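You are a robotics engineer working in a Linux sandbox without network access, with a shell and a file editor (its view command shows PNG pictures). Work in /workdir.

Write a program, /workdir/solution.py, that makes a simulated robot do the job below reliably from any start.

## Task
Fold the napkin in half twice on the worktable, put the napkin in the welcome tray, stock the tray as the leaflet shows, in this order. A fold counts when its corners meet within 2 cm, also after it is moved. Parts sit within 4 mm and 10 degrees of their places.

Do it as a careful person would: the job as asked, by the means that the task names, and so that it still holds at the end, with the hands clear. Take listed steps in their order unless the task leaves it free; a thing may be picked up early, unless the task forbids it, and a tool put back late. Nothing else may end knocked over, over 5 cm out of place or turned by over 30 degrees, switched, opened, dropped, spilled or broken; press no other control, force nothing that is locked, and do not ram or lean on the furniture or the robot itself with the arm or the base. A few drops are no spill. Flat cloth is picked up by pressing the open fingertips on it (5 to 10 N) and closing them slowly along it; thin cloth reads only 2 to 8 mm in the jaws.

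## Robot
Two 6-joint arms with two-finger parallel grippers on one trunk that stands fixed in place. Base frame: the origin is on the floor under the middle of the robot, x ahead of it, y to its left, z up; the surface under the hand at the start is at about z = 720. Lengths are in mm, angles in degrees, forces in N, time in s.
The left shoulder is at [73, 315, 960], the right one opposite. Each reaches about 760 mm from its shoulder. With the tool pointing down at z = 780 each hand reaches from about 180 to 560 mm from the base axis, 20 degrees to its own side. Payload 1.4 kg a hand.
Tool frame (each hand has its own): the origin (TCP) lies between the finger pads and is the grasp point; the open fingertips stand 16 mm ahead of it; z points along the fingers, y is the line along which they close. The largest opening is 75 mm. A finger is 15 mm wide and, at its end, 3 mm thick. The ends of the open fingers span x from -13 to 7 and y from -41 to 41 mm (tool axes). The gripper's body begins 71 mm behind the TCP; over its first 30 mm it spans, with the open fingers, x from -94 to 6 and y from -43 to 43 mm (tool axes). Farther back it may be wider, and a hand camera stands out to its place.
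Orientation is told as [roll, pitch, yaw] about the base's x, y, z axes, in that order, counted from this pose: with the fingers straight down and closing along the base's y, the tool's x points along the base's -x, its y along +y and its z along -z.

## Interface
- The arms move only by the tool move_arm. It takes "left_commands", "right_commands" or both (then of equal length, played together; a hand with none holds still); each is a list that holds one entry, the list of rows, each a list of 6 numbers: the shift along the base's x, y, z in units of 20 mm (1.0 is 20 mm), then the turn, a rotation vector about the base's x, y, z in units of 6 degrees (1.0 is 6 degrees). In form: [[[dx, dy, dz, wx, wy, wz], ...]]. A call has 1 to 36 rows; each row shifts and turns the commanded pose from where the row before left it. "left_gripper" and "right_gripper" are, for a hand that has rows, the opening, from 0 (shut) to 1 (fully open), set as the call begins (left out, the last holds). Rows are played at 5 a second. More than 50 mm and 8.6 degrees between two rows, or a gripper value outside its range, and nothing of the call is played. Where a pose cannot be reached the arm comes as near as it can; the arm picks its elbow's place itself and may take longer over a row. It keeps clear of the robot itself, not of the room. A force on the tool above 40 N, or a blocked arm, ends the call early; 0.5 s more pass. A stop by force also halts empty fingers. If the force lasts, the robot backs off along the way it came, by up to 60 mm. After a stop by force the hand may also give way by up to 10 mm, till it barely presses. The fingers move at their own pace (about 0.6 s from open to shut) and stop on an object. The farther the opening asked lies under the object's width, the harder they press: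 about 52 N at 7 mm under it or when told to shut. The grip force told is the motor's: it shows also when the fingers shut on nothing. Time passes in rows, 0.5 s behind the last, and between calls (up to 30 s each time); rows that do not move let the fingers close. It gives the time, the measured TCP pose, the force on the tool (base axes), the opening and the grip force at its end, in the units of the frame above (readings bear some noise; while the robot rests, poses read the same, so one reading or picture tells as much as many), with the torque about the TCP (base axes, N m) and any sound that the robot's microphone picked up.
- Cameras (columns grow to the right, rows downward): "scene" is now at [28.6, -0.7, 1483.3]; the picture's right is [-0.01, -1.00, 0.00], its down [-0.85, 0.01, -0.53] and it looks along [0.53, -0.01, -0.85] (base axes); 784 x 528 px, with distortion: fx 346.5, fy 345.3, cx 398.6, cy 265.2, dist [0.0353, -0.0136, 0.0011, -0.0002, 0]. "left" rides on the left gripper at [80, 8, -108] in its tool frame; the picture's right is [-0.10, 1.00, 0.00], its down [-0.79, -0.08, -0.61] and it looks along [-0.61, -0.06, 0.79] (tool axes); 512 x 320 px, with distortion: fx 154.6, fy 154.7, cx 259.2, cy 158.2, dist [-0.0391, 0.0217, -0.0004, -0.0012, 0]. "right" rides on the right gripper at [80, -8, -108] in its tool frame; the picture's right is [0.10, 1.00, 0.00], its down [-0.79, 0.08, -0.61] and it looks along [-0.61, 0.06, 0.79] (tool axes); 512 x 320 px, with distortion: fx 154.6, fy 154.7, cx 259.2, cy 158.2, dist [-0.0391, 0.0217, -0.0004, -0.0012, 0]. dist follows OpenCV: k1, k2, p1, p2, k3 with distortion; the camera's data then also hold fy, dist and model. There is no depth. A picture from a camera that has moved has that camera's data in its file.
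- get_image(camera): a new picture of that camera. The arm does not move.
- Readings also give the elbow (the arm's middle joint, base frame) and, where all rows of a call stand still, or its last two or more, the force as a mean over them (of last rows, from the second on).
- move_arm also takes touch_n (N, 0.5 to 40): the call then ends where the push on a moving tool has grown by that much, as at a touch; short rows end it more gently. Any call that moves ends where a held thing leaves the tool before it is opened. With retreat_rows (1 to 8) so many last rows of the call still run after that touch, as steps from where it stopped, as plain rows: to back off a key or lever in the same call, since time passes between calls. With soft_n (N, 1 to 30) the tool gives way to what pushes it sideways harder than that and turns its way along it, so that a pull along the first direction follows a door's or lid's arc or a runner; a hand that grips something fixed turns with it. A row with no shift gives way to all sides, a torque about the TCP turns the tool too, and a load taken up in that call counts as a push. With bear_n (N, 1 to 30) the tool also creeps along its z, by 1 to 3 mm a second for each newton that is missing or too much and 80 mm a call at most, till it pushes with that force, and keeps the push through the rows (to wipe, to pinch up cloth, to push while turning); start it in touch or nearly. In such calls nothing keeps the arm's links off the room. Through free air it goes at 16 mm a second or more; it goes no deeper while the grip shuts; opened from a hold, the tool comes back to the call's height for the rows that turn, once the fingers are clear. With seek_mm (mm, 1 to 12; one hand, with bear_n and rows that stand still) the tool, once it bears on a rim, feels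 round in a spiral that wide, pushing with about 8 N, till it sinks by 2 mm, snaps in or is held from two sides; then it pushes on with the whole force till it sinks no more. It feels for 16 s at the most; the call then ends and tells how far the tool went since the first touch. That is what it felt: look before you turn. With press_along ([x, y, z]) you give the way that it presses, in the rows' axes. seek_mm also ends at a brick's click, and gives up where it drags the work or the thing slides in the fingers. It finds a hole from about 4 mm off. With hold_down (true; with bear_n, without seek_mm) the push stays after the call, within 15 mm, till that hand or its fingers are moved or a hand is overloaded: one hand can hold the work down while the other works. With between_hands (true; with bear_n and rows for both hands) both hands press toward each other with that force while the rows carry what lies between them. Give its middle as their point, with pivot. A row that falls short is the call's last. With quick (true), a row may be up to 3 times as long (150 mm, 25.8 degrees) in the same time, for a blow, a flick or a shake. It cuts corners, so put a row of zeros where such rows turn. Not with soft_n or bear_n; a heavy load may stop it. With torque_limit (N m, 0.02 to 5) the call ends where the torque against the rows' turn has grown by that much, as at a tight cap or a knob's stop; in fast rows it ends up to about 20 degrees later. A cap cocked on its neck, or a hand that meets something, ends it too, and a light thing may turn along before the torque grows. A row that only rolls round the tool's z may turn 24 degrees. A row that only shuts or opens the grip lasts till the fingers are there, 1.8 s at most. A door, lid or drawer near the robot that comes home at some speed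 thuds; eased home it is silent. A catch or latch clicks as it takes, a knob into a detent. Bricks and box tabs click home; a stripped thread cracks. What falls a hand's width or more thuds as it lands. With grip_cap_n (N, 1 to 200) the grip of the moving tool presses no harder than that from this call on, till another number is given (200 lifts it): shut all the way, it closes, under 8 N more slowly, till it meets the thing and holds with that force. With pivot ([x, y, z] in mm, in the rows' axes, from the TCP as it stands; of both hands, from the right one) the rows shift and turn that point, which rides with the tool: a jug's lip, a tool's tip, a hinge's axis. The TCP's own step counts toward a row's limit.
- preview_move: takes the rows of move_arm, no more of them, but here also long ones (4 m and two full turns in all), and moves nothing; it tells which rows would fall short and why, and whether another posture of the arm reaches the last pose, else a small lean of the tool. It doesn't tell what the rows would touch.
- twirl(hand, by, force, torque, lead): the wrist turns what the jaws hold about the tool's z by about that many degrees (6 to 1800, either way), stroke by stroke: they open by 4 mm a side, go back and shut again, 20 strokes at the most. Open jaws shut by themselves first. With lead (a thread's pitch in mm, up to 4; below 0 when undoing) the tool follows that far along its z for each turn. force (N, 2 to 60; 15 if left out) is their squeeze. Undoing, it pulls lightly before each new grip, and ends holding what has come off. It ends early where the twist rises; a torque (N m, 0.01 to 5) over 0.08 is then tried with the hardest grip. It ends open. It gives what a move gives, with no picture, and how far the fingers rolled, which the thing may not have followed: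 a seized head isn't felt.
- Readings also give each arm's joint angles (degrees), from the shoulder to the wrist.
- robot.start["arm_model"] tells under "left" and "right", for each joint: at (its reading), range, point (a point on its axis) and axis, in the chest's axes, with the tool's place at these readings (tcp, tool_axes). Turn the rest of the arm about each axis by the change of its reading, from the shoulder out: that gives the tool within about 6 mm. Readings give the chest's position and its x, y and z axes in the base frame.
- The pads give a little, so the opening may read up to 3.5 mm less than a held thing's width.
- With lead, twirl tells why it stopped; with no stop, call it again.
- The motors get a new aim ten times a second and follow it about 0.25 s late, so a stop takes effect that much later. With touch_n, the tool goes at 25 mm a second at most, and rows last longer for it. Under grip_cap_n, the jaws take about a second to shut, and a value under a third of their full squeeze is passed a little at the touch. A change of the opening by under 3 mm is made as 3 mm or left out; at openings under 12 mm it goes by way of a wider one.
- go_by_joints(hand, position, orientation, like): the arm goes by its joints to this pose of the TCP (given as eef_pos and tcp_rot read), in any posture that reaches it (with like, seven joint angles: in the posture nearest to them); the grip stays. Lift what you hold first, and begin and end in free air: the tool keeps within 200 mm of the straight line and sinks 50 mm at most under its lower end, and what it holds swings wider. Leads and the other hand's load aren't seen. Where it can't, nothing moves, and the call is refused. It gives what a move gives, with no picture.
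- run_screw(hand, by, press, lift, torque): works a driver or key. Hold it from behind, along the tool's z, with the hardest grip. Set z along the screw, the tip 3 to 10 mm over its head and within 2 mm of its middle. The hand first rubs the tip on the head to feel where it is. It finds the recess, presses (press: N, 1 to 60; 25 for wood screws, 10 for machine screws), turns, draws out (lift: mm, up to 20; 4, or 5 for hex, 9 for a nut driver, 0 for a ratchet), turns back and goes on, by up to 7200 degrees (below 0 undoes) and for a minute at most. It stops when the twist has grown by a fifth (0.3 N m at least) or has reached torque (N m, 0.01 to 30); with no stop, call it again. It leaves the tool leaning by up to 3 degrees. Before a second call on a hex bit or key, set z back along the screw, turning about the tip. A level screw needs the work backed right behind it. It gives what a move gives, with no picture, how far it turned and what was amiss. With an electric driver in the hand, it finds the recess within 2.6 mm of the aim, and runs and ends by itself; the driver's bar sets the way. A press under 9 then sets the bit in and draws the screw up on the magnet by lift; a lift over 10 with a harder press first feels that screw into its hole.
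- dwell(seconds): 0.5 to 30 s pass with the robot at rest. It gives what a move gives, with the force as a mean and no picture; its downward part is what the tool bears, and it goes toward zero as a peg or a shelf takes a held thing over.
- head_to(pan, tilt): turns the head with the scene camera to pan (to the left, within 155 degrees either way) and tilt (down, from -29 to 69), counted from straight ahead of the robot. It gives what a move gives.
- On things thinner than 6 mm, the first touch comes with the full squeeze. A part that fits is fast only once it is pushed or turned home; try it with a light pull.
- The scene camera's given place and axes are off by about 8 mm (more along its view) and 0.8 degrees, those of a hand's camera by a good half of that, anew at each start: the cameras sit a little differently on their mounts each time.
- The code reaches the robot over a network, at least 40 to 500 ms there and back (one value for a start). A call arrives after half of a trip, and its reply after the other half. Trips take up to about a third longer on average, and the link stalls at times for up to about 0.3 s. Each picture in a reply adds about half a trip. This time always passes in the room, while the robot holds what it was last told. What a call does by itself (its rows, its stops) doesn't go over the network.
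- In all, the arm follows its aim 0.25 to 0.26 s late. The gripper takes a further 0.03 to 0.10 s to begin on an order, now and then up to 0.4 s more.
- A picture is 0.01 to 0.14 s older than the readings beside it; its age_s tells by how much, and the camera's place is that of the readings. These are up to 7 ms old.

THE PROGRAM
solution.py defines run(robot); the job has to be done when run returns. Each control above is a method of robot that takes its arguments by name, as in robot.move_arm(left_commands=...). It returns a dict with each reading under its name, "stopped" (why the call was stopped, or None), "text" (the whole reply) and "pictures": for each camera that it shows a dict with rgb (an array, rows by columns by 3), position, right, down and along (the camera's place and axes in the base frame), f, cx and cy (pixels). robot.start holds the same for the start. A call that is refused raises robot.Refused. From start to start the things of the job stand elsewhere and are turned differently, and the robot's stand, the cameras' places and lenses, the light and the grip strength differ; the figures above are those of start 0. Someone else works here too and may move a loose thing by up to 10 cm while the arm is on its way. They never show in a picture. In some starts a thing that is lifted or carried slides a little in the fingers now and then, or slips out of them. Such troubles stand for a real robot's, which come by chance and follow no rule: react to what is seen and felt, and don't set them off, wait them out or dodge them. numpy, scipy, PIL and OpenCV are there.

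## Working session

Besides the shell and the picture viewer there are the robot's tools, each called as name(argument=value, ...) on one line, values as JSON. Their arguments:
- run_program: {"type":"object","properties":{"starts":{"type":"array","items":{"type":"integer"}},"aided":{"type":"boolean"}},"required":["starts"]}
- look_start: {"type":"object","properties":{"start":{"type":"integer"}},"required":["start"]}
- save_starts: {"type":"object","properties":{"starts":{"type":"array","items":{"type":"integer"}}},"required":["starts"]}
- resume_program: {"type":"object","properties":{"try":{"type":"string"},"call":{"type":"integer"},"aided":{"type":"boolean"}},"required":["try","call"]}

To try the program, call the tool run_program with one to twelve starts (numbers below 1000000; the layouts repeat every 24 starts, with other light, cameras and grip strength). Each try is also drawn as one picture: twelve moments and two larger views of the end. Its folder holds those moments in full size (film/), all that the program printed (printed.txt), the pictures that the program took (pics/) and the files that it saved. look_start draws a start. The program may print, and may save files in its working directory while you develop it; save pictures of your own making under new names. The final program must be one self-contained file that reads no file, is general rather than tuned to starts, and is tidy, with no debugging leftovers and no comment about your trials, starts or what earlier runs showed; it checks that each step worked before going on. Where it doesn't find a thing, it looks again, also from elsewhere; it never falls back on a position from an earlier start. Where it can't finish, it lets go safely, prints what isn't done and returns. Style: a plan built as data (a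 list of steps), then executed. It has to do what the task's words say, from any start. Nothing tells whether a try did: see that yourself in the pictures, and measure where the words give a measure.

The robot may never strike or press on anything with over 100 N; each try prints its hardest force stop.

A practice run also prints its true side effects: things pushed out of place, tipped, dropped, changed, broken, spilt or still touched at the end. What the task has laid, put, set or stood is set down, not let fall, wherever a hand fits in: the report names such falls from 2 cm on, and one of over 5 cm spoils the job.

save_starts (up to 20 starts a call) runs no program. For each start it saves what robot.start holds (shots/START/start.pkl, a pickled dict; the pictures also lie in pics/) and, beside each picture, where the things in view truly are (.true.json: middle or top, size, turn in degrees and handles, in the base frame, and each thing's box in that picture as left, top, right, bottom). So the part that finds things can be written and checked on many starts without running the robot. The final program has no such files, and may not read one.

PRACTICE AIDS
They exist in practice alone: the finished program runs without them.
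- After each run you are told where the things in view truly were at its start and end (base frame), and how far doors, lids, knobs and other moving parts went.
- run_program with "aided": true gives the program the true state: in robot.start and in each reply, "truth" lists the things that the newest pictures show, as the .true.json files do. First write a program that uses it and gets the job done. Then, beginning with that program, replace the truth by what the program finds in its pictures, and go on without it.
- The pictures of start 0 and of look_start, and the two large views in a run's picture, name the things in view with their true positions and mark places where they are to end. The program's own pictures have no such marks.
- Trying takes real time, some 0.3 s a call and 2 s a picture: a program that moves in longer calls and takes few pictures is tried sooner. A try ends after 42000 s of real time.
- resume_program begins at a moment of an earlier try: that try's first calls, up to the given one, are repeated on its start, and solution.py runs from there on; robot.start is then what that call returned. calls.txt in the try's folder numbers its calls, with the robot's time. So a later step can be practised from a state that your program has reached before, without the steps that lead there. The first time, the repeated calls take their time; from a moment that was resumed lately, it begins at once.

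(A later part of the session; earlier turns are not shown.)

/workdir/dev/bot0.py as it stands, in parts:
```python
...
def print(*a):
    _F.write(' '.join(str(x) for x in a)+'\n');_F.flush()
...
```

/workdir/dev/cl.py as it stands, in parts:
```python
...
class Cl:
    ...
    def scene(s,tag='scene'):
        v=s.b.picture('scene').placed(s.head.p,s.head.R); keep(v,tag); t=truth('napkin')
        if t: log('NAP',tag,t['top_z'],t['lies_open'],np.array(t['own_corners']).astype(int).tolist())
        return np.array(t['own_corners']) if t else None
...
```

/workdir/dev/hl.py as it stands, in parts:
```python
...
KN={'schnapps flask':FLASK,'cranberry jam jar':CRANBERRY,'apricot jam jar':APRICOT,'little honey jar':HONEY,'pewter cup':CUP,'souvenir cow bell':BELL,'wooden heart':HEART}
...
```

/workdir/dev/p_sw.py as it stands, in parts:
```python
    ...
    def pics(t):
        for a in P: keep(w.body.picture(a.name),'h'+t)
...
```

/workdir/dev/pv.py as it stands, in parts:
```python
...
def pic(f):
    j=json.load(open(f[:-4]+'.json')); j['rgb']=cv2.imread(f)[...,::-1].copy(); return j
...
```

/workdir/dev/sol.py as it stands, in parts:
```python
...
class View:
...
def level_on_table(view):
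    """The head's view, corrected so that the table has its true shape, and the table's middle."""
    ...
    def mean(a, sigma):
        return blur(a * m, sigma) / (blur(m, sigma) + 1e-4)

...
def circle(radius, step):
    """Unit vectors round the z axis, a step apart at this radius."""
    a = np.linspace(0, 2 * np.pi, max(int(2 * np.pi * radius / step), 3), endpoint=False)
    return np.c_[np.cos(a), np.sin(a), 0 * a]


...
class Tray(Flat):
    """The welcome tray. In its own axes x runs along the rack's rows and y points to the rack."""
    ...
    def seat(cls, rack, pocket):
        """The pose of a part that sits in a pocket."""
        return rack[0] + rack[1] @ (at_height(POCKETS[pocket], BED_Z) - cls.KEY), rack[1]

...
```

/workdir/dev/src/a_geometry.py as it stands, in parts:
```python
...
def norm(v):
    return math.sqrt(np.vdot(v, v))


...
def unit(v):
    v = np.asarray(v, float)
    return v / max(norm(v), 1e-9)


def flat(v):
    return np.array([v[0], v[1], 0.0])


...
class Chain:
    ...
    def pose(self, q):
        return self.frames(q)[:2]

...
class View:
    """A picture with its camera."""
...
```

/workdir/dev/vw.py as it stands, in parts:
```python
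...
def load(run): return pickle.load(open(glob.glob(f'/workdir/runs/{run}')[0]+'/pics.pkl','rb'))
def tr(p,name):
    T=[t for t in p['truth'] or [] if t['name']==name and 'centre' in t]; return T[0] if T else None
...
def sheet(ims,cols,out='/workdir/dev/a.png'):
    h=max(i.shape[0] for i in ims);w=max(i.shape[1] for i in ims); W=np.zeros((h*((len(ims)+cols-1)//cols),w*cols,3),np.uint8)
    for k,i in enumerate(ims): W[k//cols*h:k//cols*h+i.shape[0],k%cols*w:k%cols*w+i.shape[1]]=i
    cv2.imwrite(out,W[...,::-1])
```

View /workdir/dev/a.png

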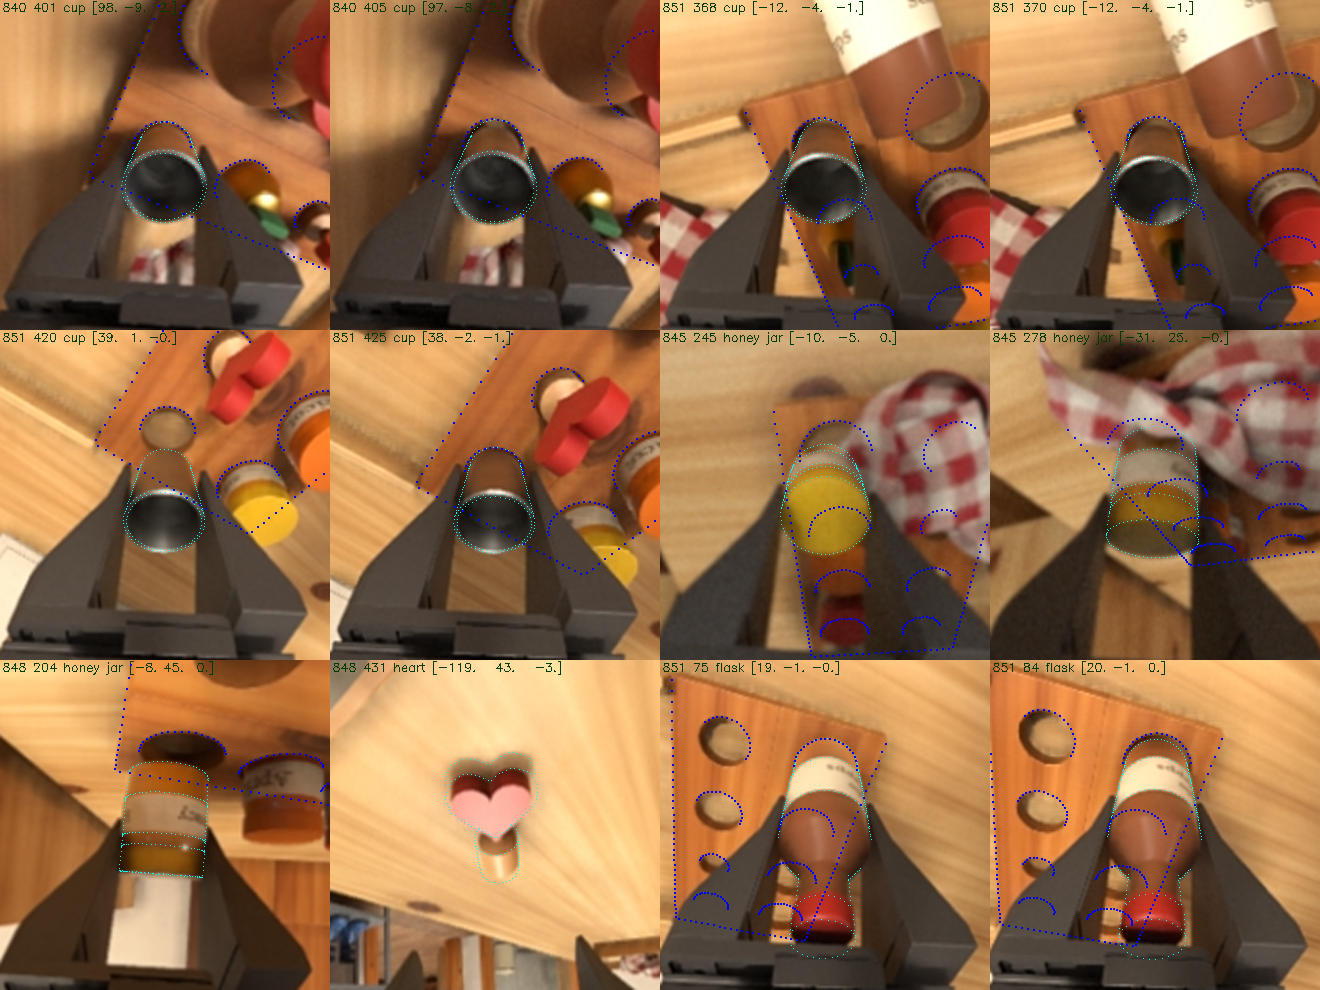

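```bash
cd /workdir/dev; cat > t109.py <<'E'
from pv import *
import hl,glob,collections
def series(run):
  for r in sorted(glob.glob(f'/workdir/runs/{run}*')):
    if not glob.glob(r+'/before0.pkl'): continue
    P=pickle.load(open(r+'/pics.pkl','rb')); cur=None
    for p in P:
        if p.get('what')=='sight':
            if cur: yield r,cur
            cur=[p]
        elif cur and 'rack' in p and p.get('what')=='inhand': cur.append(p)
    if cur: yield r,cur
def true_off(p,part,rack):
    t=min([t for t in p['truth'] if KN.get(t['name']) is part.kind and 'centre' in t],key=lambda t:norm(t['centre']-part.middle),default=None); y=tr(p,'welcome tray')
    if not(t and y) or t['tilt']>4: return None
    T=Tray(np.array(y['centre'],float),y['yaw']); k=min(range(8),key=lambda k:norm(flat(Tray.seat(rack,k)[0]-part.pose[0])))
    e=(part.middle-Tray.seat(rack,k)[0])-(t['centre']-Tray.seat(T.rack,k)[0]); f=unit(flat(part.middle-p['view'].p))
    return np.array([e@f,e@np.cross(Z,f),e[2]])
if __name__=='__main__':
    D=collections.defaultdict(list)
    for r,S in series(sys.argv[1]):
        for i,p in enumerate(S[1:4]):
            e=true_off(p,p['parts'][0],p['rack'])
            if e is not None and '845' not in r: D[p['hold'].kind.name.split()[-1],i].append(e)
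    for k in sorted(D): a=np.array(D[k]); print(k,len(a),'mean',a.mean(0),'sd',a.std(0),'fwd',a[:,0].round().astype(int) if k[0]=='cup' else '')
E
python t109.py 083; grep -h "cup" -A3 ../runs/083_start8{46,50,51}/log.txt | grep "inhand\|grip" | head -24 | sed 's/  */ /g' | cut -c1-150
```

```text
('bell', 0) 10 mean [ 0.4 -0.1  1. ] sd [1.2 0.7 2. ] fwd 
('bell', 1) 10 mean [-0.  -0.2  1.2] sd [1.3 0.6 1.8] fwd 
('bell', 2) 9 mean [-0.4 -0.3  1.1] sd [1.4 0.8 1.8] fwd 
('cup', 0) 21 mean [0.8 0.2 0. ] sd [1.  0.8 1.2] fwd [ 2  2  2  0  0  0  0  3  0  0  1  0  2 -1 -1  1  0  0  3  0  1]
('cup', 1) 20 mean [ 0.1 -0.3  1.2] sd [1.6 1.  1.6] fwd [-1  2  2  0  0  1 -1  0  2 -2 -1 -2 -2 -1  2 -1 -2  3  3  0]
('cup', 2) 20 mean [-1.  -0.4  2. ] sd [2.4 1.2 2. ] fwd [-2  2 -1  0  0  0 -2  0  2 -4 -3 -5 -5 -3  0 -2 -3  3  4  0]
('flask', 0) 9 mean [-0.9  0.5  1.3] sd [1.4 0.6 1.4] fwd 
('flask', 1) 9 mean [-0.7  0.3  1.1] sd [1.5 1.  1.8] fwd 
('flask', 2) 8 mean [-0.8  0.3  1. ] sd [1.7 1.1 1.9] fwd 
('heart', 0) 8 mean [ 0.6 -0.  -0.9] sd [0.9 1.  1.6] fwd 
('heart', 1) 8 mean [ 0.9  0.  -1.6] sd [0.7 1.1 1.9] fwd 
('heart', 2) 7 mean [ 1.   0.  -1.3] sd [0.7 1.5 1.7] fwd 
('jar', 0) 34 mean [ 1.1 -0.1 -0.8] sd [1.2 0.8 0.9] fwd 
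('jar', 1) 32 mean [ 2.  -0.9 -2.2] sd [3.1 2.1 4.3] fwd 
('jar', 2) 26 mean [ 0.6 -0.1 -0.4] sd [1.2 1.1 1. ] fwd 
[347 768s 958r] grip left 34.0 15.0N nib [355.6 357.6 749.2] [10.3 0.3 0.4] F [-1. -0.8 3.4]
[362 806s 995r] grip right 33.7 15.0N nib [399.9 -9. 735.2] [47.3 -5.4 -0.1] F [-0.8 -0.8 1.6]
[402 884s 1098r] grip left 33.3 14.8N nib [526.3 377.4 745.5] [11.3 0.7 0.7] F [-0.5 -0.3 0.3]
[418 924s 1131r] grip right 33.7 15.0N nib [401.7 -4.4 737.4] [34.8 -0.7 0.6] F [-2.9 -2.3 1.5]
[331 691s 847r] grip left 33.2 14.2N nib [468.2 350.6 743.5] [10.8 -0.1 0.1] F [1.7 0. 3.5]
[347 729s 881r] grip right 34.4 15.6N nib [408.2 -1.2 742.1] [40.7 -4.6 -0.1] F [-1.6 -3.2 2.2]
[376 779s 938r] grip left 75.0 0.1N nib [729.5 305.2 733.4] [-1. 46.5 -0.8] F [-4.6 1.7 1.9]
[386 808s 967r] grip left 32.0 16.9N nib [711. 307.5 729.5] [-1.6 43.3 0.2] F [-4.8 0.5 1.1]
[403 851s 1008r] grip right 35.2 16.1N nib [462. 51.7 730. ] [90.1 46.7 -0.6] F [-2.8 -2.4 2.4]
[419 891s 1045r] grip right 33.8 17.0N nib [405.4 -18.8 736.2] [42.8 -5.2 -0.1] F [-0.1 -1.3 3. ]
[345 791s 1013r] grip left 34.3 13.0N nib [425.1 269.6 749.6] [ 0.4 -0.3 0.1] F [-3.9 -0.3 0.5]
[361 830s 1050r] grip right 33.9 10.9N nib [359.5 -2.5 741.8] [43.8 -4.9 -0.8] F [-3.3 -3.1 1.1]
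[403 906s 1151r] grip left 34.1 16.4N nib [503.1 266.9 747.2] [ 0. 0.7 -0.8] F [-5.8 0.9 1.2]
[418 944s 1184r] grip right 33.7 17.1N nib [356.2 -6.7 737.3] [40.6 -1.1 -0.2] F [-1. -0.4 2.4]
[492 1113s 1446r] grip right 75.0 0.0N nib [ 315.7 -292.5 789.1] [ 7.8 3.6 17.8] F [-0.5 -0.8 2.1]
[503 1159s 1498r] grip right 75.0 0.0N nib [ 300.3 -256.4 786.7] [41.8 26.3 5.8] F [-0.3 -1. 1.4]
[510 1186s 1528r] grip right 75.0 0.1N nib [ 312. -274.6 794.1] [-68.6 3.1 19.1] F [-0.5 -0.3 1.7]
[517 1210s 1558r] grip right 75.0 0.0N nib [ 310.2 -279.4 794.1] [-67.8 2.7 19. ] F [ 0.2 -0.6 2.4]
[527 1248s 1608r] grip right 75.0 0.0N nib [ 315.5 -287.8 786.4] [ 7.3 14.6 9. ] F [ 0.7 -0.9 1.6]
[546 1325s 1688r] grip right 75.0 0.1N nib [ 311.4 -257.5 796. ] [109.4 -40.6 1.7] F [-0.3 -1.7 1.3]
[557 1370s 1746r] grip right 75.0 0.0N nib [ 311.3 -290.2 786.1] [ 7.6 14.2 8.2] F [-0.1 0.6 1.9]
[575 1439s 1829r] grip right 75.0 0.1N nib [ 317.5 -303.7 790.8] [11. 4.5 10.7] F [ 0.3 -1.1 1.7]
```

```bash
cd /workdir/dev; ls ../runs/083_start841/pics | head -20; python - <<'E'
from pv import *
import glob
fs=sorted(glob.glob('/workdir/runs/083_start841/pics/*scene.png')); import sol
fe=sol.find_edge; E=[]
def f(*a): r=fe(*a); E.append(r); return r
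sol.find_edge=f; ims=[]
for n in fs[1:3]:
    E.clear(); v=View(pic(n))
    try: sol.level_on_table(v); print('ok')
    except Trouble as e: print(e)
    im=v.rgb.copy()
    for e in E:
        for u in e: cv2.circle(im,(int(u[0]),int(u[1])),1,(0,0,255),-1)
    ims.append(im)
im=cv2.imread(sorted(glob.glob('/workdir/runs/083_start843/pics/*scene.png'))[1])[...,::-1]; ims.append(im)
ims.append(cv2.resize([p for p in load('083_start843') if p.get('what')=='sight'][0]['view'].rgb,None,fx=1.5,fy=1.5))
sheet(ims,2)
E
grep -h -A2 "PICK right bell" ../runs/083_start84{0,4}/log.txt | cut -c1-170 | head -4; grep -l "tilt 180" ../runs/083*/log.txt; grep -h "cranb" -A0 ../runs/083_start857/log.txt | cut -c1-170;  grep -h -A16 "PICK right heart" ../runs/083_start862/log.txt | sed 's/  */ /g'| cut -c1-150 | grep -v "look\|rack"
```

```text
000_left.json
000_left.png
000_right.json
000_right.png
000_scene.json
000_scene.png
004_scene.json
004_scene.png
006_scene.json
006_scene.png
008_scene.json
008_scene.png
010_scene.json
010_scene.png
the table's edges do not fit together
the table's edges do not fit together
[337 853s 1071r] PICK right bell ypl [129.9   5.    0. ] w 6 pad 0.0 open 30 cost 0.7 err [-1.1  0.3 -2. ] goal 5 [ 536.3 -414.7  726. ]
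[338 856s 1073r]   grip right 23.0 24.9N nib [367.9 -10.2 754.4] [129.4   4.4   0.2] F [-0.7 -1.3  4.6]
[339 859s 1076r]   grip right 38.9 0.0N nib [368.6 -10.9 755. ] [129.3   4.4   0.1] F [-0.1 -0.9 -0.6]
--
../runs/083_start857/log.txt
[87 248s 435r] SIGHT cranberry jar err [ 4.1  0.4 -3.9] tilt 94/90 moved [ 3.8  0.1 -3.9] score 1414 fit 0.66
--
[90 254s 443r] SIGHT cranberry jar err [ 8.8 -1.5 -5.7] tilt 94/90 moved [ 4.7 -1.9 -1.8] score 1516 fit 0.64
[94 263s 449r] PICK left cranberry jar ypl [ 5.4 44.3 -2.3] w 40 pad 8.0 open 64 cost 3.7 err [-0.1 -0.5 -0.6] goal None [352.2  22.5 720. ]
--
[110 314s 512r] SIGHT cranberry jar err [ 1.4  3.  -4.2] tilt 4/180 moved [-1.4  4.3 -4.2] score 404 fit 0.62
[114 323s 519r] PICK right cranberry jar ypl [45. -5.  0.] w 40 pad 0.0 open 64 cost 0.4 err [-0.3  0.1 -0. ] goal 1 [447.4 -99.  726. ]
--
[128 350s 553r] SEATED cranberry jar [ 0.4 -1.2  0. ] tilt 180
[300 728s 930r] PICK right heart ypl [51.2 25. -0. ] w 38 pad 0.0 open 62 cost 1.3 err [-0.2 -0.1 0.8] goal 6 [ 625. -453.1 726. ]
[301 731s 933r] grip right 37.0 22.2N nib [407.1 3.8 752.9] [51.4 25.4 0.1] F [-1.7 -2.4 3.6]
[301 731s 933r] level 25.0
[303 738s 941r] inhand fit 0.69 shift [-1.7 -1.2 -0.7] turn [1.5 0.1 0.1] err [ 1. -6.3 -0.7] tilt 1/1
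[308 745s 949r] inhand fit 0.63 shift [ 1.3 -0.3 -0.2] turn [0.5 2.2 1. ] err [ 1.5 -7.4 -0.3] tilt 2/2
[308 745s 949r] OFF [-1.5 1.1 11.2] true [-1. 2. 12.] tilt 2 yaw 0 F [ 4.6 -0.2 -0.4]
[312 750s 955r] inhand fit 0.70 shift [ 0.9 -0.1 -0.4] turn [1. 3.2 0.8] err [ 2.9 -6.7 -0.1] tilt 6/3
[312 750s 955r] OFF [-5.1 0.4 11.3] true [-4. 1. 12.] tilt 3 yaw 1 F [ 8.3 -2.3 -1.9]
[316 754s 960r] inhand fit 0.67 shift [-0.2 -0.1 0.5] turn [0.3 0.4 0.3] err [ 3.4 -6.4 -0.6] tilt 6/2
[316 754s 960r] OFF [-4.3 -1.3 12.7] true [-3. -0. 14.] tilt 2 yaw 2 F [ 8.6 -2.5 -0.5]
[317 757s 964r] DOWN [ 6. -1.7 6.9] F [ 6. -1.7 1.7] 
[322 762s 971r] inhand fit 0.65 shift [10.1 -0.1 -9.2] turn [-0.5 11.1 0.1] err [ 2.1 -6.7 0.1] tilt 11/13
```

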